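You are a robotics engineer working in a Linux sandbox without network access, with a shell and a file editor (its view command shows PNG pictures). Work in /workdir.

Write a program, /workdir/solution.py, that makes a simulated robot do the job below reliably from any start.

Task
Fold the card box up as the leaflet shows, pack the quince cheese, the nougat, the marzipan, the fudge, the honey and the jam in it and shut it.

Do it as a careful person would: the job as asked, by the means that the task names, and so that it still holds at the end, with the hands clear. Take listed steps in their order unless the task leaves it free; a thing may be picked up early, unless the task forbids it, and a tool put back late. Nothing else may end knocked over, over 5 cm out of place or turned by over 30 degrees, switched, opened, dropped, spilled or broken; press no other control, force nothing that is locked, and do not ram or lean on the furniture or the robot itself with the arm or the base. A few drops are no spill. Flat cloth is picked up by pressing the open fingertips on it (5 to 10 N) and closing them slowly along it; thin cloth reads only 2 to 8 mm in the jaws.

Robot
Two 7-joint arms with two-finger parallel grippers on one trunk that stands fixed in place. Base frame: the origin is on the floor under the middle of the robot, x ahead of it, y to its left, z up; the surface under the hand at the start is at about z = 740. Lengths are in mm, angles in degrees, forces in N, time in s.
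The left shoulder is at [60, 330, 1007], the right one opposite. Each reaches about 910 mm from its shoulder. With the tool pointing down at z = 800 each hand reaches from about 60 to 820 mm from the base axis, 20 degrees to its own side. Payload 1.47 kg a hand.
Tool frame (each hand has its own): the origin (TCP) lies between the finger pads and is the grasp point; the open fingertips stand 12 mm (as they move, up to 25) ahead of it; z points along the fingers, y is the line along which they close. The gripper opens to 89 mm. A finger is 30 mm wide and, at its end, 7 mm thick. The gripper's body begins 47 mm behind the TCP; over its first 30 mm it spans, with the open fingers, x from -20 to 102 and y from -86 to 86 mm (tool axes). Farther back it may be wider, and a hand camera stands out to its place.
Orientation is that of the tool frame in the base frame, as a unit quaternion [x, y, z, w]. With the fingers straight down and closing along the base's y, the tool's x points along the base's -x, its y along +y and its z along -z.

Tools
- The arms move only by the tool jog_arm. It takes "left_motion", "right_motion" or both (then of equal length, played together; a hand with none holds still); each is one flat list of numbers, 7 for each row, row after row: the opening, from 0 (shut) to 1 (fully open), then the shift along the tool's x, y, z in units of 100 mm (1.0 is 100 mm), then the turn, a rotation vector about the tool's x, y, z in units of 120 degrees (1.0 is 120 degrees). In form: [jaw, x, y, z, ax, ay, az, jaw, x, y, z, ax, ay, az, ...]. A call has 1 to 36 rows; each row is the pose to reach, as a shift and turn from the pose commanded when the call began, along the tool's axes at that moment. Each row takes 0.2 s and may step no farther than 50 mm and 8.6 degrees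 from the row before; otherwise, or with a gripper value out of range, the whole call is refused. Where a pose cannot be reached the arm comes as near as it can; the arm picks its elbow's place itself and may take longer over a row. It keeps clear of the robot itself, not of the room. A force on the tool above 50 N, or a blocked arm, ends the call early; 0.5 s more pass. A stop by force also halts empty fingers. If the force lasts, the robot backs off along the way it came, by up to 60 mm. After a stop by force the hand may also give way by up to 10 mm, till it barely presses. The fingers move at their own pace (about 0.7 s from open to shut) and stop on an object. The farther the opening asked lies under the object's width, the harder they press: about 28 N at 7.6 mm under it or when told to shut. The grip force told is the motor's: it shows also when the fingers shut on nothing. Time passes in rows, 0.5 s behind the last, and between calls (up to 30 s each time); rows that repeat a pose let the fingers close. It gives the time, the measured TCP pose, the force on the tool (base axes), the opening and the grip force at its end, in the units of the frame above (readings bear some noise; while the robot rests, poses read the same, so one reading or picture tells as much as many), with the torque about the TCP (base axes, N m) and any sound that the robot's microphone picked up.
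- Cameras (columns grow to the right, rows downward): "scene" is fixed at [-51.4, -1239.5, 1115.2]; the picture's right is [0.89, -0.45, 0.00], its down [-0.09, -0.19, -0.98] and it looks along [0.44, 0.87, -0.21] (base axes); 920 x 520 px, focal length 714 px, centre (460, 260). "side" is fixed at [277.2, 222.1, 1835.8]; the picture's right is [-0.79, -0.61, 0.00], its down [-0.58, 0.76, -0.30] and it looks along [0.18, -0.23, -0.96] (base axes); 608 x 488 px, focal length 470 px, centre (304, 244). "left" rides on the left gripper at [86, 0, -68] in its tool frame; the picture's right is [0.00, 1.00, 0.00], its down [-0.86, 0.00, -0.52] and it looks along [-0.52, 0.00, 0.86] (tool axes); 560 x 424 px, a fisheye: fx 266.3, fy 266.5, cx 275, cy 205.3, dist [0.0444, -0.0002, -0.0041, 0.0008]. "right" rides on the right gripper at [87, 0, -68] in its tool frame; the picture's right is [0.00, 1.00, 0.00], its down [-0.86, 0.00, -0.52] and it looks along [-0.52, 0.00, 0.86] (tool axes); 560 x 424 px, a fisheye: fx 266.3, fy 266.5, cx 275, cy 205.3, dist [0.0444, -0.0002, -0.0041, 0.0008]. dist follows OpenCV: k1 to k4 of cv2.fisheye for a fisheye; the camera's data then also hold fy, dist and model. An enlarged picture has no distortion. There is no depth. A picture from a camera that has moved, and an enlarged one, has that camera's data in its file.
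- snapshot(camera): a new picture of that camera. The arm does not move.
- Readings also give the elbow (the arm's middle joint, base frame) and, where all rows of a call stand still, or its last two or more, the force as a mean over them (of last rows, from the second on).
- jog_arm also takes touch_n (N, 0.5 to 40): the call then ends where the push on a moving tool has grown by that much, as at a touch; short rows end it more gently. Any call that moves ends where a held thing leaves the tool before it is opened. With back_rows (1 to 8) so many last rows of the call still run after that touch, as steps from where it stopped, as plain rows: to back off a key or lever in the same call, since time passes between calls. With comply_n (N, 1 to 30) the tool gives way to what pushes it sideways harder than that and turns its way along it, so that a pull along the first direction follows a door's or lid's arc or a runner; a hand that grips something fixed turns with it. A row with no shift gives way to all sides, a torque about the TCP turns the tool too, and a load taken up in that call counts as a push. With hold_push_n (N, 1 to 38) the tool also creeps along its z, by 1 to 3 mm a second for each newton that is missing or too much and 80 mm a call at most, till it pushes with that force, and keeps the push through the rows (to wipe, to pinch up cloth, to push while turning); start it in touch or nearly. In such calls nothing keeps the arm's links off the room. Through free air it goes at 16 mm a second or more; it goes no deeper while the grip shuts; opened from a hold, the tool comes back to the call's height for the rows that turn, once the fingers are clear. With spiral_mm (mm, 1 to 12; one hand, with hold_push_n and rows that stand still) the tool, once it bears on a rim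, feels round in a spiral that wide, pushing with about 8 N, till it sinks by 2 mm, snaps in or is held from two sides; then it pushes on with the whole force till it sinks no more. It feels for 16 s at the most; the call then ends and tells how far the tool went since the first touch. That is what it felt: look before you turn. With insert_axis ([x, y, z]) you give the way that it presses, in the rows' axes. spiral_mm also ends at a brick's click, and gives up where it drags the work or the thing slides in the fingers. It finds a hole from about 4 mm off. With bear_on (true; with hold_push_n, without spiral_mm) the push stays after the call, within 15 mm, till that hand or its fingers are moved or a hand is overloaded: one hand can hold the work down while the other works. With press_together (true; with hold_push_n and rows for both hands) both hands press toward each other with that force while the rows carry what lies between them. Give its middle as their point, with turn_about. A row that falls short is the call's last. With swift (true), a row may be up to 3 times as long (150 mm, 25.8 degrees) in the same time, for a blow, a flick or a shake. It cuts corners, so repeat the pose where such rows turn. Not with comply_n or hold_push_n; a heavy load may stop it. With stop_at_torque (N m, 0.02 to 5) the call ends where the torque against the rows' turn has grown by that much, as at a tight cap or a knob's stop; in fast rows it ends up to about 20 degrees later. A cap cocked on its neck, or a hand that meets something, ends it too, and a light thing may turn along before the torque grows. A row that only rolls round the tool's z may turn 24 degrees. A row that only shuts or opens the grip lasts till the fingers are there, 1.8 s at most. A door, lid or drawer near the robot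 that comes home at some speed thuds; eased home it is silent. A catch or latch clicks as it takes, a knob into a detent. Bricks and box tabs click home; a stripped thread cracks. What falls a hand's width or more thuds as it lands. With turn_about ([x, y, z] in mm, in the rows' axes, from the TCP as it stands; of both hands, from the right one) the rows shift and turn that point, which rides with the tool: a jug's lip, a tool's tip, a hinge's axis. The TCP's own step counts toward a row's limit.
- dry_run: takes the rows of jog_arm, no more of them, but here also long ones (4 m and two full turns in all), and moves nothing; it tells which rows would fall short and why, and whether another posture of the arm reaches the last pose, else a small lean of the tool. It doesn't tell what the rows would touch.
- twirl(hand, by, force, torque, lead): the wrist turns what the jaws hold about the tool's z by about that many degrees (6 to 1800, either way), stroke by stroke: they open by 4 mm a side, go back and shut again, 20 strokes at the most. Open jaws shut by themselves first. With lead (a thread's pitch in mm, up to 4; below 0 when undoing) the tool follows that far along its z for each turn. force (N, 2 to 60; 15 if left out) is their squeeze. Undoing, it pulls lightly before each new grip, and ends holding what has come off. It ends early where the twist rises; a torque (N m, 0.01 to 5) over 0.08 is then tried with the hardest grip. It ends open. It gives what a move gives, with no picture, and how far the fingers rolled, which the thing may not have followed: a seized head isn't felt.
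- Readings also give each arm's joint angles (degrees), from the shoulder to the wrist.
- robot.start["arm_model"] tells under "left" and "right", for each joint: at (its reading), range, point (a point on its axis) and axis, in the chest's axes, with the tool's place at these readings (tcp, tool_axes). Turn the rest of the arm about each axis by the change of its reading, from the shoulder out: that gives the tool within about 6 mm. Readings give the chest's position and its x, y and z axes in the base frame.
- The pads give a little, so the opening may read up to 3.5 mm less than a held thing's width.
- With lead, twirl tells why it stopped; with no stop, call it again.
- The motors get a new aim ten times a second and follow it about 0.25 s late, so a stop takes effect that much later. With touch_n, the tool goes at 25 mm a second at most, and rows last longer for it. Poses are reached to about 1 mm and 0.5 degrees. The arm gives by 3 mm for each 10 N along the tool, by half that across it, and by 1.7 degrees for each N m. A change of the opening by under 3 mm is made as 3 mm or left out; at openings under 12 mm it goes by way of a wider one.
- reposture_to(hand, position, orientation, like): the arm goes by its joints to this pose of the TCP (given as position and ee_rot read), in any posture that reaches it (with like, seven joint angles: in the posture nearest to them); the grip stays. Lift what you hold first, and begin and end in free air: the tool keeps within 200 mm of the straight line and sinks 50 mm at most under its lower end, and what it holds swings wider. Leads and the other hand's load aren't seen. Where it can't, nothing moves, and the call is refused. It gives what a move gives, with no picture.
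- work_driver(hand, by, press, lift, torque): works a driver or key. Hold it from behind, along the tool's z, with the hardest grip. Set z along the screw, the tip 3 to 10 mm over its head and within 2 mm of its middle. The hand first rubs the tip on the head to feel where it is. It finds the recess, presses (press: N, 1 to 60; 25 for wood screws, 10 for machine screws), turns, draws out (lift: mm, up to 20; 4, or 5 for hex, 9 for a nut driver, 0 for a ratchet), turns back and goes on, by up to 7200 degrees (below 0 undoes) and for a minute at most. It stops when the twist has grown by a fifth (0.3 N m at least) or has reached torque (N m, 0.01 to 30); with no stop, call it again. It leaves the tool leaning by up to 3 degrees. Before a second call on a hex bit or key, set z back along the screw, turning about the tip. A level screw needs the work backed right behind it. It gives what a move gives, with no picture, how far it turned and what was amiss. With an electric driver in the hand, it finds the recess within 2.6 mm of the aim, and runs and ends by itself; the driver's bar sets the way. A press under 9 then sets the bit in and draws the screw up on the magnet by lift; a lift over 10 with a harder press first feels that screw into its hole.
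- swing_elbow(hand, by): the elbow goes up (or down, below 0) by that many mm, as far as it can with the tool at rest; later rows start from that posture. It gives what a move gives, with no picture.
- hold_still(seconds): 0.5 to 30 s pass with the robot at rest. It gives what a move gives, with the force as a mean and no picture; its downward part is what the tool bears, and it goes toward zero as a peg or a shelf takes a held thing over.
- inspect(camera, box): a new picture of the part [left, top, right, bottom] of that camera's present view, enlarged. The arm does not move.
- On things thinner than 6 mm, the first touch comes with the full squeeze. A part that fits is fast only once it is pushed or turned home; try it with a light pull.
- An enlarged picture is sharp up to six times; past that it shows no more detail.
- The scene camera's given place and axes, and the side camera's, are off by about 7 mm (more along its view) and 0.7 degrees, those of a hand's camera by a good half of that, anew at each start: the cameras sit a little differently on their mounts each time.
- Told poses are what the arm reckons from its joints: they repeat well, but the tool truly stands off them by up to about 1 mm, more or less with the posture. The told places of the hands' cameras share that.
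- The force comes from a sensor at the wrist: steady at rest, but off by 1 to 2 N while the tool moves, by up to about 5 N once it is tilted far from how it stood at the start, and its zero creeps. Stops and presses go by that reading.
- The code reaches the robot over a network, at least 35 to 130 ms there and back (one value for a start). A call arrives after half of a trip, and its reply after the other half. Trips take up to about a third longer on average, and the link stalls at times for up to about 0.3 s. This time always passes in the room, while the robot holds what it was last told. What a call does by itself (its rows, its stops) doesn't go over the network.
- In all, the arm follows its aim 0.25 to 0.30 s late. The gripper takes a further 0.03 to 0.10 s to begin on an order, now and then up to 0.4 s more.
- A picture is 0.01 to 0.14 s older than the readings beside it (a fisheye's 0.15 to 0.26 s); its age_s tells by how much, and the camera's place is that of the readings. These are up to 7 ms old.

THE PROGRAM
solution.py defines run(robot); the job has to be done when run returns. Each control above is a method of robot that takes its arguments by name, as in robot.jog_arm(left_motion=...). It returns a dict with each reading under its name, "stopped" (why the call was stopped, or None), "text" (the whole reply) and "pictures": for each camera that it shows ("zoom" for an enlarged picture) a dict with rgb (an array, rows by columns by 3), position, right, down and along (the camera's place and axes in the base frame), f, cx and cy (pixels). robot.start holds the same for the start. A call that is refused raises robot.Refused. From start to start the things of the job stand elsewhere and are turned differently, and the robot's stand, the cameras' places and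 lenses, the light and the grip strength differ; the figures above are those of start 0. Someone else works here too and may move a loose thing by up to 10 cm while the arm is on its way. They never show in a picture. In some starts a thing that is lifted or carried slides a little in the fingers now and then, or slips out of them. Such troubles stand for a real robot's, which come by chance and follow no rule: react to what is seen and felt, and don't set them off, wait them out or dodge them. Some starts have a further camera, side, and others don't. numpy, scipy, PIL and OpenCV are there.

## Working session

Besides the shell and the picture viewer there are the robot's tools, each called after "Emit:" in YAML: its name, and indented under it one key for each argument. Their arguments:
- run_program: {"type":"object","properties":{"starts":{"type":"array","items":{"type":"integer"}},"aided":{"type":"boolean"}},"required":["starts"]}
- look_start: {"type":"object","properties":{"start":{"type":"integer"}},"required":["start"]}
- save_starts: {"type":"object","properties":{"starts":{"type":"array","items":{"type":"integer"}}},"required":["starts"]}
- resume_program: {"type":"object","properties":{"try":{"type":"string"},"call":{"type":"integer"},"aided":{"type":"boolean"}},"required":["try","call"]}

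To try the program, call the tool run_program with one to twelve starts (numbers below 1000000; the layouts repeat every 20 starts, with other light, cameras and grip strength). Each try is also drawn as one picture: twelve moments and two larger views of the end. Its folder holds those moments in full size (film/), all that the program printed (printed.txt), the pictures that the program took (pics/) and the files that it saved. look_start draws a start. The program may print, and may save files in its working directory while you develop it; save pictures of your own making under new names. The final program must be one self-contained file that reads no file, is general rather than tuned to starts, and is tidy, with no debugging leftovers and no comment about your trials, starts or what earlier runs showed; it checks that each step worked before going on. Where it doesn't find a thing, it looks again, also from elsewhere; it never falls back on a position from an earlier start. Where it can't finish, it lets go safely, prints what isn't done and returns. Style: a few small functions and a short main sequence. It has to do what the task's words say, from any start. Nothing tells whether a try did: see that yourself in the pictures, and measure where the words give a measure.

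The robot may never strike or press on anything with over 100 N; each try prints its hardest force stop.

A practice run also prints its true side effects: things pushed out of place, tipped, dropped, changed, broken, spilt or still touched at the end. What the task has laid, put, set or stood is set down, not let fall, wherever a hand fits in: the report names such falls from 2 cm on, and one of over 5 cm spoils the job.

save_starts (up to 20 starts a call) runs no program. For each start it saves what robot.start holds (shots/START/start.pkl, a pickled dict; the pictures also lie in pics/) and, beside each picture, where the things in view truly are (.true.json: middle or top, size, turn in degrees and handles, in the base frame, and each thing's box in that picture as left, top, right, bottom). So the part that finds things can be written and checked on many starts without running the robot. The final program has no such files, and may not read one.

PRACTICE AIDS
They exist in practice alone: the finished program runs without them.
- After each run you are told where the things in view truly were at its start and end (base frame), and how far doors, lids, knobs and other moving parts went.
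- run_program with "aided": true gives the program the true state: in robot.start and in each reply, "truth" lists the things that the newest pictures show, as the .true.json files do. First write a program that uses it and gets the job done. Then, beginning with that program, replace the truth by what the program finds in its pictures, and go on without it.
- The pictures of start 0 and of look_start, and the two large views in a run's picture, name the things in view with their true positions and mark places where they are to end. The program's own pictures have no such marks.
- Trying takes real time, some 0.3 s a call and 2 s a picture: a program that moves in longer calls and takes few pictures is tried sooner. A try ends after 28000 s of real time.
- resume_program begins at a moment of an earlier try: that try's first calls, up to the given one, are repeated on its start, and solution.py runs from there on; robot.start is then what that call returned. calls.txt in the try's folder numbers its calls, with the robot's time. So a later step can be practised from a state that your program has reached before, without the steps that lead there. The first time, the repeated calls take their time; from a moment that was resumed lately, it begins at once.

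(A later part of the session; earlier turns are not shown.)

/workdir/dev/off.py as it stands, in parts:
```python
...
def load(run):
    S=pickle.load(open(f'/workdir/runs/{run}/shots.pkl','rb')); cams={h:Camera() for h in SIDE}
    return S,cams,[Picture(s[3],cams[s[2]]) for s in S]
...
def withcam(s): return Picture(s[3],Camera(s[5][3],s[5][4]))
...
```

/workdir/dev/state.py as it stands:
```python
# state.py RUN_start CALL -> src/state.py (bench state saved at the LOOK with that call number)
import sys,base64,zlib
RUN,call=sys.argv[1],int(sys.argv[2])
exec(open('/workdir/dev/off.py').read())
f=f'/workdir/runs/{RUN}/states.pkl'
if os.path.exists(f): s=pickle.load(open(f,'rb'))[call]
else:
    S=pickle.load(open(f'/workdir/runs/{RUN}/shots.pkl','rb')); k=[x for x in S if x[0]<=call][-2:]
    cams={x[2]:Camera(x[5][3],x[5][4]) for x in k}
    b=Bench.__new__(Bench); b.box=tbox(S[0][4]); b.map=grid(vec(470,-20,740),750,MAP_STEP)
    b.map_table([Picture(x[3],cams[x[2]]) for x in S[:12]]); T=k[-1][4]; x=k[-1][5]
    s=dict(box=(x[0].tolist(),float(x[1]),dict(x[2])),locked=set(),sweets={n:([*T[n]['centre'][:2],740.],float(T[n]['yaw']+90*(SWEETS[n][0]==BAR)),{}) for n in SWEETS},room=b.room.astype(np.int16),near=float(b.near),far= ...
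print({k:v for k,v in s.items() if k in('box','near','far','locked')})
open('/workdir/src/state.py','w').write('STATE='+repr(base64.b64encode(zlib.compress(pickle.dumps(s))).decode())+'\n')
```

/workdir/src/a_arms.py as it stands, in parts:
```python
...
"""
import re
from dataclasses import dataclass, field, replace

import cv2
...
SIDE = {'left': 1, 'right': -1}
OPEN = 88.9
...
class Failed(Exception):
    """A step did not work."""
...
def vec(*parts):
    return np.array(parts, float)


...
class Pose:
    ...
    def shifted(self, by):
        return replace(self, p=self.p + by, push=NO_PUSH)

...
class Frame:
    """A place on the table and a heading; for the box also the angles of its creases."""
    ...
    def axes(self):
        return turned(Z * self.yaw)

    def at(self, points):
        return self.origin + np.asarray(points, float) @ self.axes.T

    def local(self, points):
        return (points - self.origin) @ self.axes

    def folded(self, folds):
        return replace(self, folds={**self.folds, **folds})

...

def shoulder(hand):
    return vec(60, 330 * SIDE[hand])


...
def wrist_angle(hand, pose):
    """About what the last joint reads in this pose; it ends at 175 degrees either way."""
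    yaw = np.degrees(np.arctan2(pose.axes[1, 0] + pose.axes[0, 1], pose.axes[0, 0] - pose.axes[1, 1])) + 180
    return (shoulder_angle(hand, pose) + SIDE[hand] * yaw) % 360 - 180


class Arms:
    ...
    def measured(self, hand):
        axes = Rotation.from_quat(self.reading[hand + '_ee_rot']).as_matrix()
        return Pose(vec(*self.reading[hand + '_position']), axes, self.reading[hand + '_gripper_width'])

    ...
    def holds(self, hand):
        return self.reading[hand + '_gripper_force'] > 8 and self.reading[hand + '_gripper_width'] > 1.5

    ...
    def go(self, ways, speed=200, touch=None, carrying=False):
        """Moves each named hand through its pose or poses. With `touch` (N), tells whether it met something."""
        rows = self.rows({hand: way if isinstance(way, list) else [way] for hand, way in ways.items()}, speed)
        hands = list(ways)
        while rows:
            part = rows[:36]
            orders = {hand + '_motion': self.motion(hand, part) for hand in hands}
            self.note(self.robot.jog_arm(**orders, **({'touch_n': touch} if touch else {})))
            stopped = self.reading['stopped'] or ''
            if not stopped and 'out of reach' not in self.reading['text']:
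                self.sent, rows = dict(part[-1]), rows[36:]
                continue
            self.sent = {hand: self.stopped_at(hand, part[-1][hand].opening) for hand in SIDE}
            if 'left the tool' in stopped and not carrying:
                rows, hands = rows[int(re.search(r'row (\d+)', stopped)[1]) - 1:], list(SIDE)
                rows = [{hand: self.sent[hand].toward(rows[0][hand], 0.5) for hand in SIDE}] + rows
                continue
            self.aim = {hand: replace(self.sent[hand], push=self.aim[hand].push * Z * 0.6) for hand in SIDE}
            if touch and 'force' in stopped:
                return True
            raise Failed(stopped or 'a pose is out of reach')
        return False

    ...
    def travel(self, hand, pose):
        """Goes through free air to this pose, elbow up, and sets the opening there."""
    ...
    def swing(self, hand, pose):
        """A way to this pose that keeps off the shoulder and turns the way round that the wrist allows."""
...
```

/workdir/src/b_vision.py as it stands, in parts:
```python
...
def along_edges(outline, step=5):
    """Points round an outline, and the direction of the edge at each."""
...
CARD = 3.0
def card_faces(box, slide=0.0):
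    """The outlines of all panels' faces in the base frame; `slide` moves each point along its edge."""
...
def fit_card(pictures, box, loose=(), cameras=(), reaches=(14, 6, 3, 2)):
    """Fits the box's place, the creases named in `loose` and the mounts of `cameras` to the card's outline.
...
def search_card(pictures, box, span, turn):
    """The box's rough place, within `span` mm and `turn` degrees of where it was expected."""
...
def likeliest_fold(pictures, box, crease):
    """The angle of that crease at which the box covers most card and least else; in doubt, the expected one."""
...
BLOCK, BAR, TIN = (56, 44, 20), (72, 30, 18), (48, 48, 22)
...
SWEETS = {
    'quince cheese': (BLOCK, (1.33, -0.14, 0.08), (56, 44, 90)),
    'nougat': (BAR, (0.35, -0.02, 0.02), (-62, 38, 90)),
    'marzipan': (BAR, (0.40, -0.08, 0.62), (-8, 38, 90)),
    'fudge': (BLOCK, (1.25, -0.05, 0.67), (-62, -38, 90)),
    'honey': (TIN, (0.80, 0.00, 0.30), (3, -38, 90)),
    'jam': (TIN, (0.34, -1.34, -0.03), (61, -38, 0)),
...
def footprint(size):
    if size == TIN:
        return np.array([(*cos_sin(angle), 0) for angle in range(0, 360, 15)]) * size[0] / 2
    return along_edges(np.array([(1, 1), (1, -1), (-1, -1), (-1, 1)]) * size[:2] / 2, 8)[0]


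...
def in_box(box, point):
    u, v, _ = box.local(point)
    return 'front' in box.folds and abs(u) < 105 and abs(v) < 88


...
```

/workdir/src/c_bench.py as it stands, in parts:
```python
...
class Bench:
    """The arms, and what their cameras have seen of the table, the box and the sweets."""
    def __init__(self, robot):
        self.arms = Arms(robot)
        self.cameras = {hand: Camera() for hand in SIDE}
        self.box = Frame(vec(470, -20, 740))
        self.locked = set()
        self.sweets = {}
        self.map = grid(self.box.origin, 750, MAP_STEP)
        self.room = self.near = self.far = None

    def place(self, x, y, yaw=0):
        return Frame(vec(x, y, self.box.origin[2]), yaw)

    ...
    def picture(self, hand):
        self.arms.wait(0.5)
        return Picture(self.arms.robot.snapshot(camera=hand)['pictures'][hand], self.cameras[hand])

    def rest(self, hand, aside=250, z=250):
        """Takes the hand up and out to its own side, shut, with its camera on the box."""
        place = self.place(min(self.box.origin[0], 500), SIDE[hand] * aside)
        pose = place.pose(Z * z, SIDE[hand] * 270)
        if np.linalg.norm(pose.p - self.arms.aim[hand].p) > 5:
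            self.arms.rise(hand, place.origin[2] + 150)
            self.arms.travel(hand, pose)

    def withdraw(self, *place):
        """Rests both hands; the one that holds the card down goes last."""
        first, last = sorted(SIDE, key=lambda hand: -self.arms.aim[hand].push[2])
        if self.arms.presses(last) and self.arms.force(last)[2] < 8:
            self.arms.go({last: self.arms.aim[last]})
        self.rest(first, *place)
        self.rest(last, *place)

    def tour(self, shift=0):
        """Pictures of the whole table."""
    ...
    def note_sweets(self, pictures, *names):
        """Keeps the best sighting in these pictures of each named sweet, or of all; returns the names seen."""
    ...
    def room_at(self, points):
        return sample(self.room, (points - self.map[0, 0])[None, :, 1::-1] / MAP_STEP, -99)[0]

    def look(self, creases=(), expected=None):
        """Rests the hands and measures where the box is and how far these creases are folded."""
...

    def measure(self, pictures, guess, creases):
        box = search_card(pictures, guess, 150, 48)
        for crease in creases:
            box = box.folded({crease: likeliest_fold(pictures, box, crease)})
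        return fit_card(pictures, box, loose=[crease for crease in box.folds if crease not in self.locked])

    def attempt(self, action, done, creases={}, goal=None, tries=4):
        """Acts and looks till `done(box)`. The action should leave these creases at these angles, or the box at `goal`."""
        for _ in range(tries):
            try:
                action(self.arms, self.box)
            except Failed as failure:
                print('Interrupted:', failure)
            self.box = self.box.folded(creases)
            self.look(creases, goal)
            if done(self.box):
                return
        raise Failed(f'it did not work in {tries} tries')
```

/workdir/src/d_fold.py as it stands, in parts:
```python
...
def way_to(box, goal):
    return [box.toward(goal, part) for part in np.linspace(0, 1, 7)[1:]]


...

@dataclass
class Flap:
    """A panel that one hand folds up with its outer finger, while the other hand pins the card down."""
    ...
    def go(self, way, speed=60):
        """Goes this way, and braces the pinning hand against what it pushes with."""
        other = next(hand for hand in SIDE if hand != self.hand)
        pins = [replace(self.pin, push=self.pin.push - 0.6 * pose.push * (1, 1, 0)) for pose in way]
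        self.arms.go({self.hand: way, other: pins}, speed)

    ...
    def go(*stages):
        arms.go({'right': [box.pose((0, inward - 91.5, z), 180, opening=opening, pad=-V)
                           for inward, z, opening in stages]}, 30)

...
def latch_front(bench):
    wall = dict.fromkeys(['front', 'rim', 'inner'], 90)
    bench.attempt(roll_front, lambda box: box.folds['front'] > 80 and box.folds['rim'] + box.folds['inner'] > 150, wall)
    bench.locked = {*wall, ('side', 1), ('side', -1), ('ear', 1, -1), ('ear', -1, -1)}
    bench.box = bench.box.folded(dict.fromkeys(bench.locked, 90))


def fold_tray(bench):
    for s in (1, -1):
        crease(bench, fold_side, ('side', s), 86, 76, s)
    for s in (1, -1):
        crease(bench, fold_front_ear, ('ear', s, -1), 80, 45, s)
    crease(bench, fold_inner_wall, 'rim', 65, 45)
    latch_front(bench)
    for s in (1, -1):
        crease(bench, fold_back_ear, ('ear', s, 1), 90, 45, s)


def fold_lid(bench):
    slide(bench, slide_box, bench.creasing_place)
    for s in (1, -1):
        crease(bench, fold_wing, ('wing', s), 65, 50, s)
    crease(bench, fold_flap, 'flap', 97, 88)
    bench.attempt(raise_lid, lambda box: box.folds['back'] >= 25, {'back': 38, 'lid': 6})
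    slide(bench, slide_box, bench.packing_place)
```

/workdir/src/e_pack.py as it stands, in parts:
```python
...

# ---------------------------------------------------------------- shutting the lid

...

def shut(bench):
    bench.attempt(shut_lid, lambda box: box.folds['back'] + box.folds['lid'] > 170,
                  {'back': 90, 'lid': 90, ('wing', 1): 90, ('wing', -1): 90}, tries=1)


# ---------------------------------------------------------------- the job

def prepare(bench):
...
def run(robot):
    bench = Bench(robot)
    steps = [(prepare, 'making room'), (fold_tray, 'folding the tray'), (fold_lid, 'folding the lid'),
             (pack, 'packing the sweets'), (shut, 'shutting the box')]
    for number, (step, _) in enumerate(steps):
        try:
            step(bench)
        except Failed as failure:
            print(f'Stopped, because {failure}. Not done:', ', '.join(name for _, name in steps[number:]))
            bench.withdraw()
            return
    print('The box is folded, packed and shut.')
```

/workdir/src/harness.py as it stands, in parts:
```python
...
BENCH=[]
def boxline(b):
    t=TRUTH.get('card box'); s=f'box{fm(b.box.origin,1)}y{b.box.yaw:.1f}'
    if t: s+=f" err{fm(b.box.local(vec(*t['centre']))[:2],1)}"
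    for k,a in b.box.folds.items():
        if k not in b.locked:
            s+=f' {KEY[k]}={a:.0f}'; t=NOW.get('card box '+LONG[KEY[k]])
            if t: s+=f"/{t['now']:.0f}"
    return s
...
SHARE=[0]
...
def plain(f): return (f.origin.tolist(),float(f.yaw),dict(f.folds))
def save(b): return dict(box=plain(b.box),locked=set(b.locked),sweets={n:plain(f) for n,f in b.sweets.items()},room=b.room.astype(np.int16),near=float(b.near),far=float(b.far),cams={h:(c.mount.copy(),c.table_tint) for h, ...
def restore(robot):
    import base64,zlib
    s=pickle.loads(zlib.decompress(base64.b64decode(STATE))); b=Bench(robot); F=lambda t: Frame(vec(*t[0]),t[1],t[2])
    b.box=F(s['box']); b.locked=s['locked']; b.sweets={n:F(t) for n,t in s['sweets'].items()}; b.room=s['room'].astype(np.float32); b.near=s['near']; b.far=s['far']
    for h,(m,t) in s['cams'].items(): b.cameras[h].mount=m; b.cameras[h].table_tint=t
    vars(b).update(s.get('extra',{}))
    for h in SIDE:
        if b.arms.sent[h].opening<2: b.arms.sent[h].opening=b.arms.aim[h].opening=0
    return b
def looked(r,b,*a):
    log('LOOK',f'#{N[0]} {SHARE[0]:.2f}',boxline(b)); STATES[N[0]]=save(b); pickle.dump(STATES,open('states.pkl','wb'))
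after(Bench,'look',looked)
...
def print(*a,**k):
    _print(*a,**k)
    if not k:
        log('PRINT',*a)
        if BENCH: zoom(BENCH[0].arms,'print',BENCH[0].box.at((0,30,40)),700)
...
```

View /workdir/tmp/m.png

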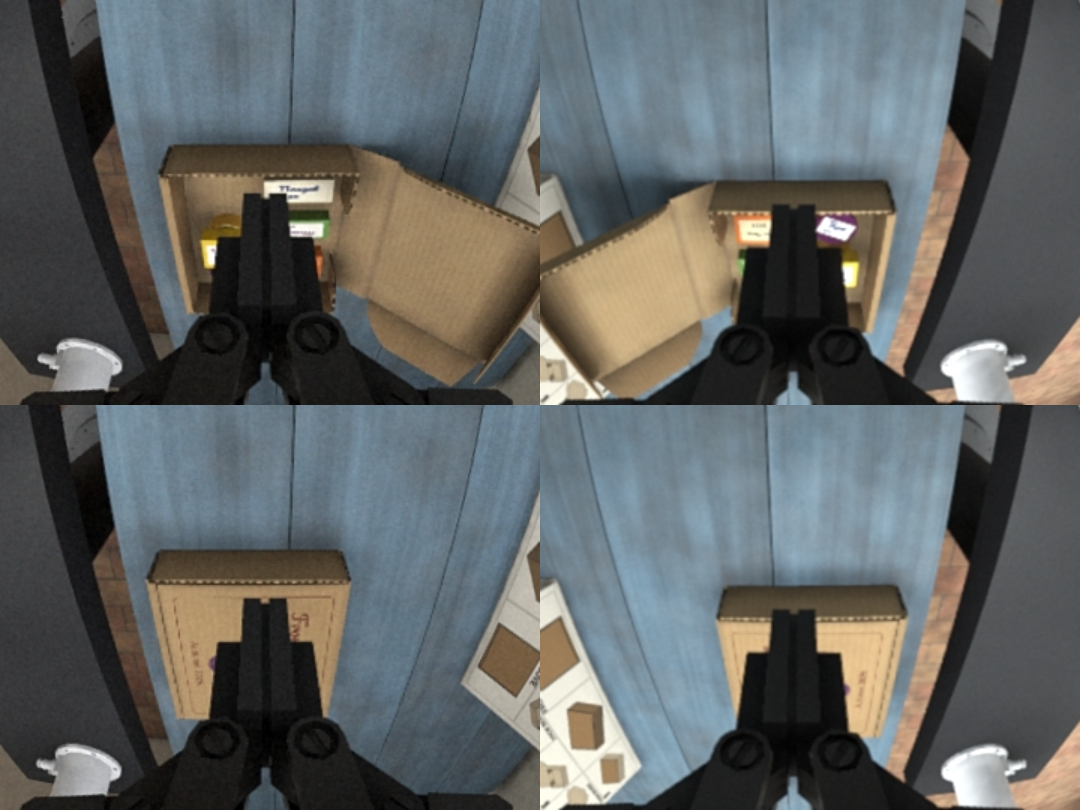

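```bash
cd /workdir; python3 - <<'E'
p='src/a_arms.py'; s=open(p).read()
s=s.replace("self.reading[hand + '_gripper_force'] > 8 and","self.reading[hand + '_gripper_force'] > 3 and")
s=s.replace("""            if touch and 'force' in stopped:
                return True""","""            if touch and 'changed by' in stopped:
                return True""")
open(p,'w').write(s)

p='src/c_bench.py'; s=open(p).read()
s=s.replace("""        self.locked = set()
        self.sweets = {}
""","""        self.sweets, self.packed = {}, set()
""")
old=s[s.index("    def measure(self, pictures, guess, creases):"):]
new='''    def measure(self, pictures, guess, creases):
        box = search_card(pictures, guess, 150, 48)
        for crease in list(creases) * min(2, len(creases)):
            box = box.folded({crease: likeliest_fold(pictures, box, crease)})
        return fit_card(pictures, box, loose=list(creases))

    def attempt(self, action, done, creases=(), goal=None):
        """Acts and looks till `done(box)`. The action should leave `creases` at their angles, or the box at `goal`."""
        for _ in range(4):
            try:
                action(self.arms, self.box)
            except Failed as failure:
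                print('Interrupted:', failure)
            self.box = self.box.folded(dict(creases))
            self.look(creases, goal)
            if done(self.box):
                self.box = self.box.folded(dict(creases))
                return
        raise Failed('a step did not work in four tries')
'''
s=s.replace(old,new)
open(p,'w').write(s)

p='src/d_fold.py'; s=open(p).read()
s=s.replace("""    bench.locked = {*wall, ('side', 1), ('side', -1), ('ear', 1, -1), ('ear', -1, -1)}
    bench.box = bench.box.folded(dict.fromkeys(bench.locked, 90))
""","""    bench.box = bench.box.folded(dict.fromkeys(bench.box.folds, 90))
""")
s=s.replace("('ear', s, 1), 90, 45, s)","('ear', s, 1), 93, 45, s)").replace("('wing', s), 65, 50, s)","('wing', s), 63, 50, s)").replace("{'back': 38, 'lid': 6}","{'back': 37, 'lid': 6}")
open(p,'w').write(s)

p='src/e_pack.py'; s=open(p).read()
old=s[s.index("@dataclass\nclass Grasp"):s.index("# ---------------------------------------------------------------- shutting the lid")]
new='''OVER_SWEETS, OVER_WALLS = 38, 72
WALLS = along_edges([(105, -83), (105, 90), (-105, 90), (-105, -83)])[0]


@dataclass
class Grasp:
    """A hand on a sweet: the sweet's frame turned to the hand's yaw, the hand's lean, and the width that it spans."""
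    name: str
    hand: str
    frame: Frame
    lean: float
    width: float

    @property
    def lengthwise(self):
        return self.width > SWEETS[self.name][0][1]

    def pose(self, z=9, slack=-5, frame=None):
        return (frame or self.frame).pose(Z * z, lean=(self.lean, 0), opening=min(self.width + slack, OPEN))


def distances(points, others):
    """From each point to the nearest of the others, seen from above."""
    others = np.reshape(others, (-1, 3))
    return np.linalg.norm(points[..., None, :2] - others[:, :2], axis=-1).min(axis=-1, initial=999)


def finger_room(bench, grasp):
    """The gap between the open fingers and the other sweets or the box's walls."""
    fingers = [(u, side * (grasp.width / 2 + v), 0) for u in (-15, 0, 15) for v in (7, 14, 21) for side in (1, -1)]
    others = [frame.at(footprint(SWEETS[other][0]) * part)
              for other, frame in bench.sweets.items() if other != grasp.name for part in (1, 0.7)]
    if 'front' in bench.box.folds:
        others.append(bench.box.at(WALLS))
    return distances(grasp.frame.at(fingers), np.vstack(others)).min()


def awkwardness(bench, grasp):
    pose = grasp.pose()
    wrist = np.linalg.norm((pose.p - 250 * pose.axes[:, 2])[:2] - shoulder(grasp.hand))
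    body = pose.p + np.array([(95, 0, -60), (0, 65, -50), (0, -65, -50), (-50, 0, -110)]) @ pose.axes.T
    u, v, _ = bench.box.local(body).T
    near_lid = np.clip(np.minimum(v - 110, 160 - abs(u)), 0, 50) * ('back' in bench.box.folds)
    near_leaflet = np.clip(10 - bench.room_at(body), 0, 50) * (body[:, 0] > bench.far - 20)
    turn = wrist_angle(grasp.hand, pose)
    return (20 * max(0, 10 - finger_room(bench, grasp)) + 3 * max(0, wrist - 660, 235 - wrist) + sum(near_lid + near_leaflet)
            + abs(grasp.lean) + 30 * grasp.lengthwise + abs(turn + 110) / 10 + 999 * (abs(turn) > 160))


def best_grasp(bench, name):
    sweet, size = bench.sweets[name], SWEETS[name][0]
    hand = 'left' if sweet.origin[1] > 0 else 'right'
    grasps = [Grasp(name, hand, replace(sweet, yaw=sweet.yaw + turn), lean, size[turn % 180 == 0])
              for turn in range(0, 360, 15 if size == TIN else 90) for lean in (0, -20, 20)]
    return min(grasps, key=lambda grasp: awkwardness(bench, grasp))


def sight(bench, name):
    """Hovers over the sweet, looking again and from elsewhere till it is seen right below the hand."""
    for misses in range(5):
        grasp = best_grasp(bench, name)
        bench.rest(other_hand(grasp.hand))
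        for z in (110, 260):
            bench.arms.travel(grasp.hand, grasp.pose(z))
            seen = name in bench.note_sweets([bench.picture(grasp.hand)], name)
            if seen:
                break
        else:
            bench.note_sweets(bench.tour(15 * misses))
        hand, grasp = grasp.hand, best_grasp(bench, name)
        if seen and z == 110 and grasp.hand == hand and distances(bench.arms.aim[hand].p, grasp.pose(z).p) < 25:
            return grasp
    raise Failed(f'the {name} was not found')


def pick(bench, name):
    arms, grasp = bench.arms, sight(bench, name)
    hand, boxed = grasp.hand, in_box(bench.box, grasp.frame.origin)
    arms.go({hand: arms.swing(hand, grasp.pose(90, 16)) + [grasp.pose(60 if boxed else 32, 16)]})
    arms.go({hand: grasp.pose(9, 16)}, touch=4)
    z = max(9, grasp.frame.local(arms.aim[hand].p)[2] - grasp.frame.local(grasp.pose(0, 16).p)[2])
    arms.go({hand: [grasp.pose(z)] * 4})
    if not arms.holds(hand) or abs(arms.measured(hand).opening - grasp.width) > 5:
        raise Failed(f'the {name} was not gripped squarely')
    carry(bench, grasp, grasp.pose(OVER_WALLS if boxed else OVER_SWEETS))
    return grasp


def carry(bench, grasp, way, touch=None):
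    """Carries the sweet, and keeps note of where it would be if it slipped."""
    arms = bench.arms
    try:
        arms.go({grasp.hand: way}, 150, touch, carrying=True)
    finally:
        bench.sweets[grasp.name] = bench.place(*arms.measured(grasp.hand).p[:2], grasp.frame.yaw + 90 * grasp.lengthwise)
    if not arms.holds(grasp.hand):
        raise Failed(f'the {grasp.name} slipped out')


def set_down(bench, grasp, spot):
    """Lowers the sweet till it stands, and lets go; tells whether it came down as far as it should."""
    arms, hand = bench.arms, grasp.hand
    carry(bench, grasp, grasp.pose(5, frame=spot), touch=3)
    if arms.measured(hand).p[2] > grasp.pose(20, frame=spot).p[2]:
        return False
    arms.go({hand: [replace(arms.sent[hand], opening=grasp.width + 6)] * 3 + [grasp.pose(90, 6, spot)]})
    bench.sweets[grasp.name] = replace(spot, yaw=spot.yaw + 90 * grasp.lengthwise)
    return True


def swept_card(bench):
    """Points of the card on its way to where it is needed next."""
    goal = bench.packing_place if bench.box.folds else bench.folding_place
    return np.vstack([face[::3] for frame in [bench.box, *way_to(bench.box, goal)] for face in card_faces(frame)[::2]])


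def side_room(points):
    """How far these points are outside the strip that the hands and the card need."""
    return np.maximum(points[..., 1] - 410, -280 - points[..., 1])


def doorway(bench, grasp, yaw):
    """Where a hand crosses the side wall, in front of the lid: the place outside and the place inside."""
    return [Frame(bench.box.at((-SIDE[grasp.hand] * u, -30, CARD)), yaw) for u in (190, 60)]


def free_spot(bench, grasp):
    """Free table well to the side, within the hand's reach."""
    spots = bench.map[::2, ::2].reshape(-1, 3)
    spots = spots[(SIDE[grasp.hand] * spots[:, 1] > 200) & (bench.room_at(spots) > 30)]
    reach = np.linalg.norm(spots[:, :2] - shoulder(grasp.hand), axis=1)
    others = [frame.origin for other, frame in bench.sweets.items() if other != grasp.name]
    margins = [2 * (bench.room_at(spots) - 55), side_room(spots) - 20, reach - 260, 2 * (600 - reach),
               3 * (distances(spots, swept_card(bench)) - 60), 3 * (distances(spots, others) - 100)]
    x, y, _ = spots[np.argmax(np.minimum(margins, 0).sum(axis=0) - distances(spots, grasp.frame.origin) / 20)]
    return bench.place(x, y, SIDE[grasp.hand] * 90)


def park(bench, grasp):
    """Sets the held sweet down well to the side."""
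    arms, spot = bench.arms, free_spot(bench, grasp)
    if in_box(bench.box, arms.aim[grasp.hand].p):
        outside, _ = doorway(bench, grasp, bench.box.yaw + 90)
        lifted = arms.aim[grasp.hand].shifted(Z * (grasp.pose(OVER_WALLS, frame=outside).p - arms.aim[grasp.hand].p))
        carry(bench, grasp, lifted)
        carry(bench, grasp, arms.swing(grasp.hand, grasp.pose(OVER_WALLS, frame=outside)))
    carry(bench, grasp, arms.swing(grasp.hand, grasp.pose(OVER_SWEETS, frame=spot)))
    if not set_down(bench, grasp, spot):
        raise Failed(f'there was no room for the {grasp.name}')


def put_in(bench, grasp):
    """Carries the held sweet in over the side wall and sets it in its place."""
    arms, box, (u, v, heading) = bench.arms, bench.box, SWEETS[grasp.name][2]
    spot = Frame(box.at((u, v, CARD)), box.yaw + heading + 180 * (heading == 0 and grasp.hand == 'left'))
    outside, inside = doorway(bench, grasp, spot.yaw)
    if in_box(box, grasp.frame.origin):
        way = arms.swing(grasp.hand, grasp.pose(OVER_WALLS, frame=spot))
    else:
        way = arms.swing(grasp.hand, grasp.pose(OVER_SWEETS, frame=outside))
        way += [grasp.pose(z, frame=frame) for z, frame in ((OVER_WALLS, outside), (OVER_WALLS, inside), (OVER_SWEETS, inside))]
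    carry(bench, grasp, way + [grasp.pose(OVER_SWEETS, frame=spot)])
    if set_down(bench, grasp, spot):
        bench.packed.add(grasp.name)
    else:
        park(bench, grasp)


def move_sweet(bench, name, packing):
    """One try at moving a sweet aside or into the box; a sweet that is awkward to hold goes aside first."""
    arms = bench.arms
    try:
        grasp = pick(bench, name)
        (put_in if packing and not grasp.lean and not grasp.lengthwise else park)(bench, grasp)
    except Failed as failure:
        print('Interrupted:', failure)
        for hand in filter(arms.holds, SIDE):
            arms.go({hand: arms.aim[hand].shifted(Z * (bench.box.origin[2] + 27 - arms.aim[hand].p[2]))}, touch=3)
        bench.withdraw()


def make_room(bench):
    for _ in range(16):
        card, grasps = swept_card(bench), [best_grasp(bench, name) for name in SWEETS]
        grasps = [grasp for grasp in grasps if side_room(grasp.frame.origin) < 0
                  or distances(grasp.frame.origin, card) < 50 or finger_room(bench, grasp) < 8]
        if not grasps:
            return
        move_sweet(bench, min(grasps, key=lambda grasp: awkwardness(bench, grasp)).name, False)
    raise Failed('the sweets could not be moved aside')


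def count_in(bench):
    """Looks into the box from above, and all over the table if a sweet doesn't show."""
    bench.arms.travel('left', bench.box.pose((0, 60, 170), 90))
    if bench.note_sweets([bench.picture('left')]) != set(SWEETS):
        bench.note_sweets(bench.tour())
    bench.packed = {name for name, sweet in bench.sweets.items() if in_box(bench.box, sweet.origin)}


def pack(bench):
    for _ in range(24):
        move_sweet(bench, next(name for name in SWEETS if name not in bench.packed), True)
        bench.look()
        if len(bench.packed) == len(SWEETS):
            count_in(bench)
        if len(bench.packed) == len(SWEETS):
            return
    raise Failed('these are still outside: ' + ', '.join(set(SWEETS) - bench.packed))


'''
s=s.replace(old,new)
old=s[s.index("def shut(bench):"):s.index("# ---------------------------------------------------------------- the job")]
new='''def shut(bench):
    bench.look(['back', 'lid'])
    bench.attempt(shut_lid, lambda box: box.folds['back'] > 82 and box.folds['back'] + box.folds['lid'] > 174,
                  {'back': 90, 'lid': 90})


'''
s=s.replace(old,new)
s=s.replace('''            print(f'Stopped, because {failure}. Not done:', ', '.join(name for _, name in steps[number:]))
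            bench.withdraw()
''','''            print(f'Stopped, because {failure}. Not done:', ', '.join(name for _, name in steps[number:]))
            with suppress(Failed):
                bench.withdraw()
''')
open(p,'w').write(s)
p='src/a_arms.py'; s=open(p).read()
s=s.replace("import re\n","import re\nfrom contextlib import suppress\n")
s=s.replace("def shoulder(hand):","def other_hand(hand):\n    return 'left' if hand == 'right' else 'right'\n\n\ndef shoulder(hand):")
open(p,'w').write(s)
p='src/d_fold.py'; s=open(p).read()
s=s.replace("        other = next(hand for hand in SIDE if hand != self.hand)\n","").replace("{self.hand: way, other: pins}","{self.hand: way, other_hand(self.hand): pins}")
open(p,'w').write(s)
p='src/b_vision.py'; s=open(p).read()
s=s.replace("""    'nougat': (BAR, (0.35, -0.02, 0.02), (-62, 38, 90)),
    'marzipan': (BAR, (0.40, -0.08, 0.62), (-8, 38, 90)),
""","""    'marzipan': (BAR, (0.40, -0.08, 0.62), (-8, 38, 90)),
    'nougat': (BAR, (0.35, -0.02, 0.02), (-62, 38, 90)),
""")
open(p,'w').write(s)
p='src/harness.py'; s=open(p).read()
s=s.replace("locked=set(b.locked),","").replace(" b.locked=s['locked'];","").replace("def boxline(b):","def boxline(b,which=()):").replace("if k not in b.locked:","if k in which:").replace("f'#{N[0]} {SHARE[0]:.2f}',boxline(b))","f'#{N[0]} {SHARE[0]:.2f}',boxline(b,a[0] if a else ()))")
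open(p,'w').write(s)
E
grep -n "locked" src/*.py dev/fake2.py | grep -v state.py | cut -c1-150; grep -h "changed by" runs/063_start11/full.txt | head -2; cat > tmp/t11.py <<'E'
exec(open('/workdir/dev/off.py').read())
S=pickle.load(open('/workdir/runs/063_start11/shots.pkl','rb')); ST=pickle.load(open('/workdir/runs/063_start11/states.pkl','rb'))
base={('wing',1):63,('wing',-1):63,'flap':97,('ear',1,1):93,('ear',-1,1):93}
for call in (102,113,435,454):
    P=[withcam(s) for s in S if call-2<=s[0]<=call]; o,y,f=ST[call]['box']
    for pr in ({'back':90,'lid':90},{'back':37,'lid':6},{'back':0,'lid':0}):
        t=time.time(); b,sh=Bench.measure(None,P,Frame(vec(*o),y,{**f,**base,**pr}),pr); print(call,pr,'->',(b.origin-o)[:2],f"{b.yaw-y:.1f} back {b.folds['back']:.1f} lid {b.folds['lid']:.1f} share {sh:.2f} {time.time()-t:.1f}s")
E
python3 tmp/t11.py
```

```text
stopped in row 1 (left hand): the force on the tool changed by as much as was asked; the commanded pose now lies on the row's line, as far along as the tool got
stopped in row 1 (left hand): the force on the tool changed by as much as was asked; the commanded pose now lies on the row's line, as far along as the tool got
102 {'back': 90, 'lid': 90} -> [-0.  -0.2] 0.1 back 42.2 lid 3.9 share 0.90 0.8s
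102 {'back': 37, 'lid': 6} -> [-0.  -0.2] 0.1 back 42.2 lid 4.0 share 0.91 0.7s
102 {'back': 0, 'lid': 0} -> [-0.  -0.2] 0.1 back 42.2 lid 3.9 share 0.91 0.8s
113 {'back': 90, 'lid': 90} -> [0.1 0. ] -0.0 back 37.5 lid 5.2 share 0.75 0.8s
113 {'back': 37, 'lid': 6} -> [0.1 0. ] -0.0 back 37.5 lid 5.2 share 0.75 0.8s
113 {'back': 0, 'lid': 0} -> [0.1 0. ] -0.0 back 37.5 lid 5.2 share 0.75 0.8s
435 {'back': 90, 'lid': 90} -> [0.  0.1] -0.1 back 37.1 lid 5.9 share 0.90 0.8s
435 {'back': 37, 'lid': 6} -> [0.1 0.1] -0.1 back 37.2 lid 5.8 share 0.90 0.8s
435 {'back': 0, 'lid': 0} -> [0.1 0.1] -0.1 back 37.2 lid 5.7 share 0.90 0.7s
454 {'back': 90, 'lid': 90} -> [0.  0.2] -0.0 back 91.0 lid 81.4 share 0.91 0.7s
454 {'back': 37, 'lid': 6} -> [-54.3 -39.6] 50.3 back -24.6 lid 139.3 share 0.29 0.8s
454 {'back': 0, 'lid': 0} -> [-33.1  -0.2] 0.1 back 3.5 lid 79.3 share 0.30 0.8s
```

```bash
cd /workdir; python3 - <<'E'
p='src/e_pack.py'; s=open(p).read()
s=s.replace("""                  {'back': 90, 'lid': 90})""","""                  dict.fromkeys(['back', 'lid', ('wing', 1), ('wing', -1)], 90))""")
open(p,'w').write(s)
E
cat dev/fake2.py | head -70; dev/mk dev
```

```text
"""Offline kinematic robot: replays the survey of run 058, then trusts the program. Reports reach, joint limits and hand clearance."""
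exec(open('/workdir/dev/off.py').read()); exec(open('/workdir/src/model.py').read())
sys.path.insert(0,'/workdir/dev'); from kin import fk
from scipy.spatial import cKDTree
import traceback,json
def bx(x,y,z,d=8):
    g=np.stack(np.meshgrid(*[np.linspace(a,b,int((b-a)/d)+2) for a,b in (x,y,z)],indexing='ij'),-1)
    m=np.ones(g.shape[:3],bool); m[1:-1,1:-1,1:-1]=False; return g[m]
SH={}
def shape(w):
    k=round(w/10)
    if k not in SH:
        w=min(88,k*10); t=finger_reach(w); P={'finger':bx((-15,15),(-w/2-14,w/2+14),(t-50,t)),'link':bx((-20,20),(-max(55,w/2+42),max(55,w/2+42)),(-77,-35)),'cam':bx((62,104),(-22,22),(-95,-52)),'camarm':bx((30,75),(-15,15),(-140,-85)),
         'body':bx((-37,37),(-55,55),(-165,-60)),'block':bx((-58,-35),(-25,25),(-145,-95)),'wrist':bx((-42,42),(-42,42),(-290,-165))}
        SH[k]=np.vstack(list(P.values())),sum(([k]*len(v) for k,v in P.items()),[])
    return SH[k]
def ik(m,q,p,R,n=6):
    q=np.array(q,float); lo,hi=np.array(m['range']).T
    for _ in range(n):
        t,S,ax,pt=fk(m,q); e=np.r_[(p-[0,0,1007]-t)/300,Rotation.from_matrix(R@S.T).as_rotvec()]
        if abs(e).max()<1e-3: break
        J=np.vstack([np.cross(ax,t-pt).T/300,ax.T]); d=np.degrees(J.T@np.linalg.solve(J@J.T+1e-3*np.eye(6),e)); q=np.clip(q+d*min(1,20/abs(d).max()),lo,hi)
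    t,S,ax,pt=fk(m,q); return q,np.linalg.norm(p-[0,0,1007]-t)+np.degrees(Rotation.from_matrix(R@S.T).magnitude())
def caller():
    st=[f for f in traceback.extract_stack() if f.filename=='<string>' and f.name not in ('go','travel','wait','rise','bend','<module>','<lambda>')]
    return f'{st[-1].name}:{st[-1].lineno}'
class Fake:
    class Refused(Exception): pass
    def __init__(s,n):
        s.start=pickle.load(open(f'/workdir/shots/{n}/start.pkl','rb')); s.r=dict(s.start); s.r['text']=''; s.r['stopped']=None; s.said={}; s.far=999; s.grip=None
    def say(s,kind,v,txt):
        k=(caller(),kind)
        if v<s.said.get(k,(1e9,))[0]: s.said[k]=v,txt
    def put(s,h,p,R,w,q=None):
        q,e=ik(s.start['arm_model'][h],s.r[h+'_joint angles'] if q is None else q,p,R,6 if q is None else 60)
        s.r.update({h+'_position':list(p),h+'_ee_rot':list(Rotation.from_matrix(R).as_quat()),h+'_gripper_width':w,h+'_joint angles':list(q)})
        if e>4: s.say(h+' reach',-e,f'{p} q={q}')
        if abs(q[6])>168 or q[3]<25 or q[3]>176 or abs(q[5])<10: s.say(h+' limit',-abs(q[6]),f'{p} q={q}')
    def hands(s): return [(np.array(s.r[h+'_position']),Rotation.from_quat(s.r[h+'_ee_rot']).as_matrix(),s.r[h+'_gripper_width']) for h in SIDE]
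    def clear(s):
        H=s.hands(); P=[shape(w)[0]@R.T+p for p,R,w in H]
        for h,pts,x in zip(SIDE,P,H):
            d=(s.far+(pts[:,2]-740)*.55-pts[:,0])[(pts[:,2]<1020)&(abs(pts[:,1]-50)<250)]
            if len(d) and d.min()<12: s.say(h+' leaflet',d.min(),'')
        if np.linalg.norm(H[0][0]-H[1][0])>330: return
        d,i=cKDTree(P[0]).query(P[1],distance_upper_bound=30); k=d.argmin()
        if d[k]<25: s.say('clear',d[k],f'L.{shape(H[0][2])[1][i[k]]} R.{shape(H[1][2])[1][k]}')
    def jog_arm(s,touch_n=None,**k):
        H=dict(zip(SIDE,s.hands())); M={h:np.reshape(k[h+'_motion'],(-1,7)) for h in SIDE if h+'_motion' in k}; n=len(list(M.values())[0]); assert 1<=n<=36
        for h,m in M.items():
            assert np.linalg.norm(np.diff(np.vstack([m[0]*0,m])[:,1:4],axis=0),axis=1).max()<=.5
        for i in range(n):
            for h,m in M.items():
                p,R,_=H[h]; s.put(h,p+R@m[i,1:4]*100,R@turned(m[i,4:]*120),m[i,0]*OPEN)
            if i%2==0 or i==n-1: s.clear()
        s.r['time_s']+=n*.2+.6; c=caller().split(':')[0]; r=dict(s.r)
        if c=='press_tabs': r['text']='click, click'
        if c=='feel_table': s.r['right_position'][2]=768.3; r['stopped']='force'
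        for h in M:
            if c in ('take_front','pick','carry','raise_lid') and n>=1: s.r[h+'_gripper_force']=r[h+'_gripper_force']=20; r[h+'_gripper_width']=max(3,r[h+'_gripper_width']+1)
            elif c!='fold_ear': s.r[h+'_gripper_force']=r[h+'_gripper_force']=0
        return r
    def reposture_to(s,hand,position,orientation,like):
        m=s.start['arm_model'][hand]; q0=np.array(s.r[hand+'_joint angles']); w=s.r[hand+'_gripper_width']; R=Rotation.from_quat(orientation).as_matrix()
        q1,_=ik(m,like,np.array(position),R,60); n=int(abs(q1-q0).max()/12)+1
        for k in range(1,n):
            t,S,_,_=fk(m,q0+(q1-q0)*k/n); s.r.update({hand+'_position':list(t+[0,0,1007]),hand+'_ee_rot':list(Rotation.from_matrix(S).as_quat())}); s.clear()
        s.put(hand,np.array(position),R,w,q1); s.r['time_s']+=1+abs(q1-q0).max()/45; return dict(s.r)
    def hold_still(s,seconds): s.r['time_s']+=seconds; return dict(s.r)
start=int(sys.argv[1]); F=Fake(start); S,cams,P=load(f'058_start{start}')
```

Emit:
run_program:
  starts: [0,18]
  aided: true

```text
start 0: the program ran to its end; ended at 1131 s after 588 calls; force stops 1, the hardest at 50 N; side effects: none; picture: runs/064_start0/film.png
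truly, at the start (base frame, mm): card box middle [566.0, -108.0, 741.0], turned 28.0 degrees; quince cheese middle [508.0, 303.0, 750.0], turned 110.0 degrees; card box inside top [565.0, -107.0, 743.0], turned 28.0 degrees; nougat middle [649.0, 401.0, 749.0], turned -86.0 degrees; marzipan middle [670.0, 274.0, 749.0], turned -132.0 degrees; fudge middle [447.0, -475.0, 750.0], turned 77.0 degrees; honey middle [633.0, -383.0, 751.0], turned 114.0 degrees; jam middle [489.0, -375.0, 751.0], turned 64.0 degrees; card box lid middle [458.0, 94.0, 741.0], turned to -0.0 degrees (shut 90.0, open 0.0); card box lid flap middle [407.0, 189.0, 741.0], turned to 0.0 degrees (shut 90.0, open 0.0); card box left lid wing middle [349.0, 40.0, 741.0], turned to 0.0 degrees (shut 90.0, open 0.0); card box back wall middle [511.0, -5.0, 741.0], turned to -0.0 degrees (shut 90.0, open 0.0); card box right lid wing middle [564.0, 155.0, 741.0], turned to 0.0 degrees (shut 90.0, open 0.0); card box left back ear middle [394.0, -67.0, 741.0], turned to 0.0 degrees (shut 90.0, open 0.0); card box right back ear middle [627.0, 57.0, 741.0], turned to 0.0 degrees (shut 90.0, open 0.0); card box left side middle [449.0, -170.0, 741.0], turned to 0.0 degrees (shut 90.0, open 0.0)
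truly, at the end (base frame, mm): card box middle [428.0, 14.0, 741.0], turned -89.0 degrees; quince cheese middle [479.0, -41.0, 753.0], turned 1.0 degrees; nougat middle [471.0, 74.0, 752.0], turned 91.0 degrees; marzipan middle [472.0, 21.0, 752.0], turned 91.0 degrees; fudge middle [393.0, 75.0, 753.0], turned -180.0 degrees; honey middle [392.0, 9.0, 754.0], turned -168.0 degrees; jam middle [395.0, -47.0, 754.0], turned 49.0 degrees; card box left lid wing middle [428.0, 117.0, 769.0], turned to 88.2 degrees (shut 90.0, open 0.0); card box left side middle [426.0, 120.0, 767.0], turned to 91.5 degrees (shut 90.0, open 0.0); card box right side middle [430.0, -91.0, 767.0], turned to 91.5 degrees (shut 90.0, open 0.0); card box right lid wing middle [433.0, -88.0, 769.0], turned to 88.2 degrees (shut 90.0, open 0.0); card box left back ear middle [513.0, 94.0, 766.0], turned to 93.7 degrees (shut 90.0, open 0.0); card box left front ear middle [338.0, 89.0, 766.0], turned to 89.6 degrees (shut 90.0, open 0.0); card box right front ear middle [341.0, -64.0, 766.0], turned to 89.6 degrees (shut 90.0, open 0.0); card box right back ear middle [518.0, -61.0, 766.0], turned to 90.2 degrees (shut 90.0, open 0.0); card box lid middle [433.0, 15.0, 789.0], turned to 92.5 degrees (shut 90.0, open 0.0)
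truly, parts that move: card box lid turns from 90 (shut) to 0 (open) degrees: -0 at the start, -0.9 to 92.5 on the way, 92.5 at the end; card box lid flap turns from 90 (shut) to 0 (open) degrees: 0 at the start, 0 to 166.7 on the way, 96.6 at the end; card box left lid wing turns from 90 (shut) to 0 (open) degrees: 0 at the start, 0 to 111.9 on the way, 88.2 at the end; card box back wall turns from 90 (shut) to 0 (open) degrees: -0 at the start, -0.1 to 90.5 on the way, 90.3 at the end; card box right lid wing turns from 90 (shut) to 0 (open) degrees: 0 at the start, 0 to 112.6 on the way, 88.2 at the end; card box left back ear turns from 90 (shut) to 0 (open) degrees: 0 at the start, -23 to 161.1 on the way, 93.7 at the end; card box right back ear turns from 90 (shut) to 0 (open) degrees: 0 at the start, -23.6 to 153.9 on the way, 90.2 at the end; card box left side turns from 90 (shut) to 0 (open) degrees: 0 at the start, 0 to 144.6 on the way, 91.5 at the end
Interrupted: stopped in row 5 (left hand): the held thing left the tool; the commanded pose is now the measured one
Interrupted: stopped in row 22 (left hand): the force on the tool passed its limit at 50 N (the readings are from after the stop); the commanded pose is now the measured one
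The box is folded, packed and shut.

start 18: the program ran to its end; ended at 1070 s after 566 calls; force stops 0; side effects: none; picture: runs/064_start18/film.png
truly, at the start (base frame, mm): card box middle [370.0, -184.0, 741.0], turned 6.0 degrees; quince cheese middle [352.0, 354.0, 750.0], turned -180.0 degrees; card box inside top [370.0, -183.0, 743.0], turned 6.0 degrees; nougat middle [293.0, 295.0, 749.0], turned -99.0 degrees; marzipan middle [463.0, 258.0, 749.0], turned 67.0 degrees; fudge middle [259.0, -434.0, 750.0], turned 31.0 degrees; honey middle [555.0, -362.0, 751.0], turned 21.0 degrees; jam middle [414.0, -471.0, 751.0], turned -158.0 degrees; card box lid middle [345.0, 44.0, 741.0], turned to 0.0 degrees (shut 90.0, open 0.0); card box right lid wing middle [466.0, 60.0, 741.0], turned to 0.0 degrees (shut 90.0, open 0.0); card box lid flap middle [334.0, 151.0, 741.0], turned to 0.0 degrees (shut 90.0, open 0.0); card box front wall middle [383.0, -301.0, 741.0], turned to -0.0 degrees (shut 90.0, open 0.0); card box wall top middle [386.0, -330.0, 741.0], turned to -0.0 degrees (shut 90.0, open 0.0); card box inner wall middle [389.0, -358.0, 741.0], turned to -0.0 degrees (shut 90.0, open 0.0); card box back wall middle [357.0, -68.0, 741.0], turned to -0.0 degrees (shut 90.0, open 0.0); card box right front ear middle [514.0, -287.0, 741.0], turned to -0.0 degrees (shut 90.0, open 0.0)
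truly, at the end (base frame, mm): card box middle [269.0, 20.0, 741.0], turned -89.0 degrees; quince cheese middle [307.0, -35.0, 753.0], turned 0.0 degrees; card box inside top [271.0, 20.0, 743.0], turned -89.0 degrees; nougat middle [298.0, 86.0, 752.0], turned 87.0 degrees; marzipan middle [307.0, 29.0, 752.0], turned -90.0 degrees; fudge middle [232.0, 83.0, 753.0], turned -180.0 degrees; honey middle [231.0, 17.0, 754.0], turned 97.0 degrees; jam middle [234.0, -40.0, 754.0], turned -157.0 degrees; card box left lid wing middle [269.0, 123.0, 773.0], turned to 88.1 degrees (shut 90.0, open 0.0); card box left side middle [268.0, 127.0, 767.0], turned to 90.6 degrees (shut 90.0, open 0.0); card box right lid wing middle [272.0, -82.0, 773.0], turned to 88.2 degrees (shut 90.0, open 0.0); card box right side middle [271.0, -86.0, 767.0], turned to 91.2 degrees (shut 90.0, open 0.0); card box left back ear middle [354.0, 99.0, 767.0], turned to 94.8 degrees (shut 90.0, open 0.0); card box left front ear middle [180.0, 96.0, 767.0], turned to 89.6 degrees (shut 90.0, open 0.0); card box lid middle [274.0, 20.0, 793.0], turned to 89.2 degrees (shut 90.0, open 0.0); card box right back ear middle [357.0, -56.0, 766.0], turned to 93.6 degrees (shut 90.0, open 0.0)
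truly, parts that move: card box lid turns from 90 (shut) to 0 (open) degrees: 0 at the start, -1.2 to 89.2 on the way, 89.2 at the end; card box right lid wing turns from 90 (shut) to 0 (open) degrees: 0 at the start, 0 to 113.2 on the way, 88.2 at the end; card box lid flap turns from 90 (shut) to 0 (open) degrees: 0 at the start, 0 to 164.4 on the way, 96.9 at the end; card box front wall turns from 90 (shut) to 0 (open) degrees: -0 at the start, -0 to 90.3 on the way, 89.4 at the end; card box wall top turns from 90 (shut) to 0 (open) degrees: -0 at the start, -0 to 115.2 on the way, 89.1 at the end; card box inner wall turns from 90 (shut) to 0 (open) degrees: -0 at the start, -0 to 108.7 on the way, 90.1 at the end; card box back wall turns from 90 (shut) to 0 (open) degrees: -0 at the start, -0.1 to 37.5 on the way, 37.5 at the end; card box right front ear turns from 90 (shut) to 0 (open) degrees: -0 at the start, -26.6 to 144.9 on the way, 89.6 at the end
The box is folded, packed and shut.
```

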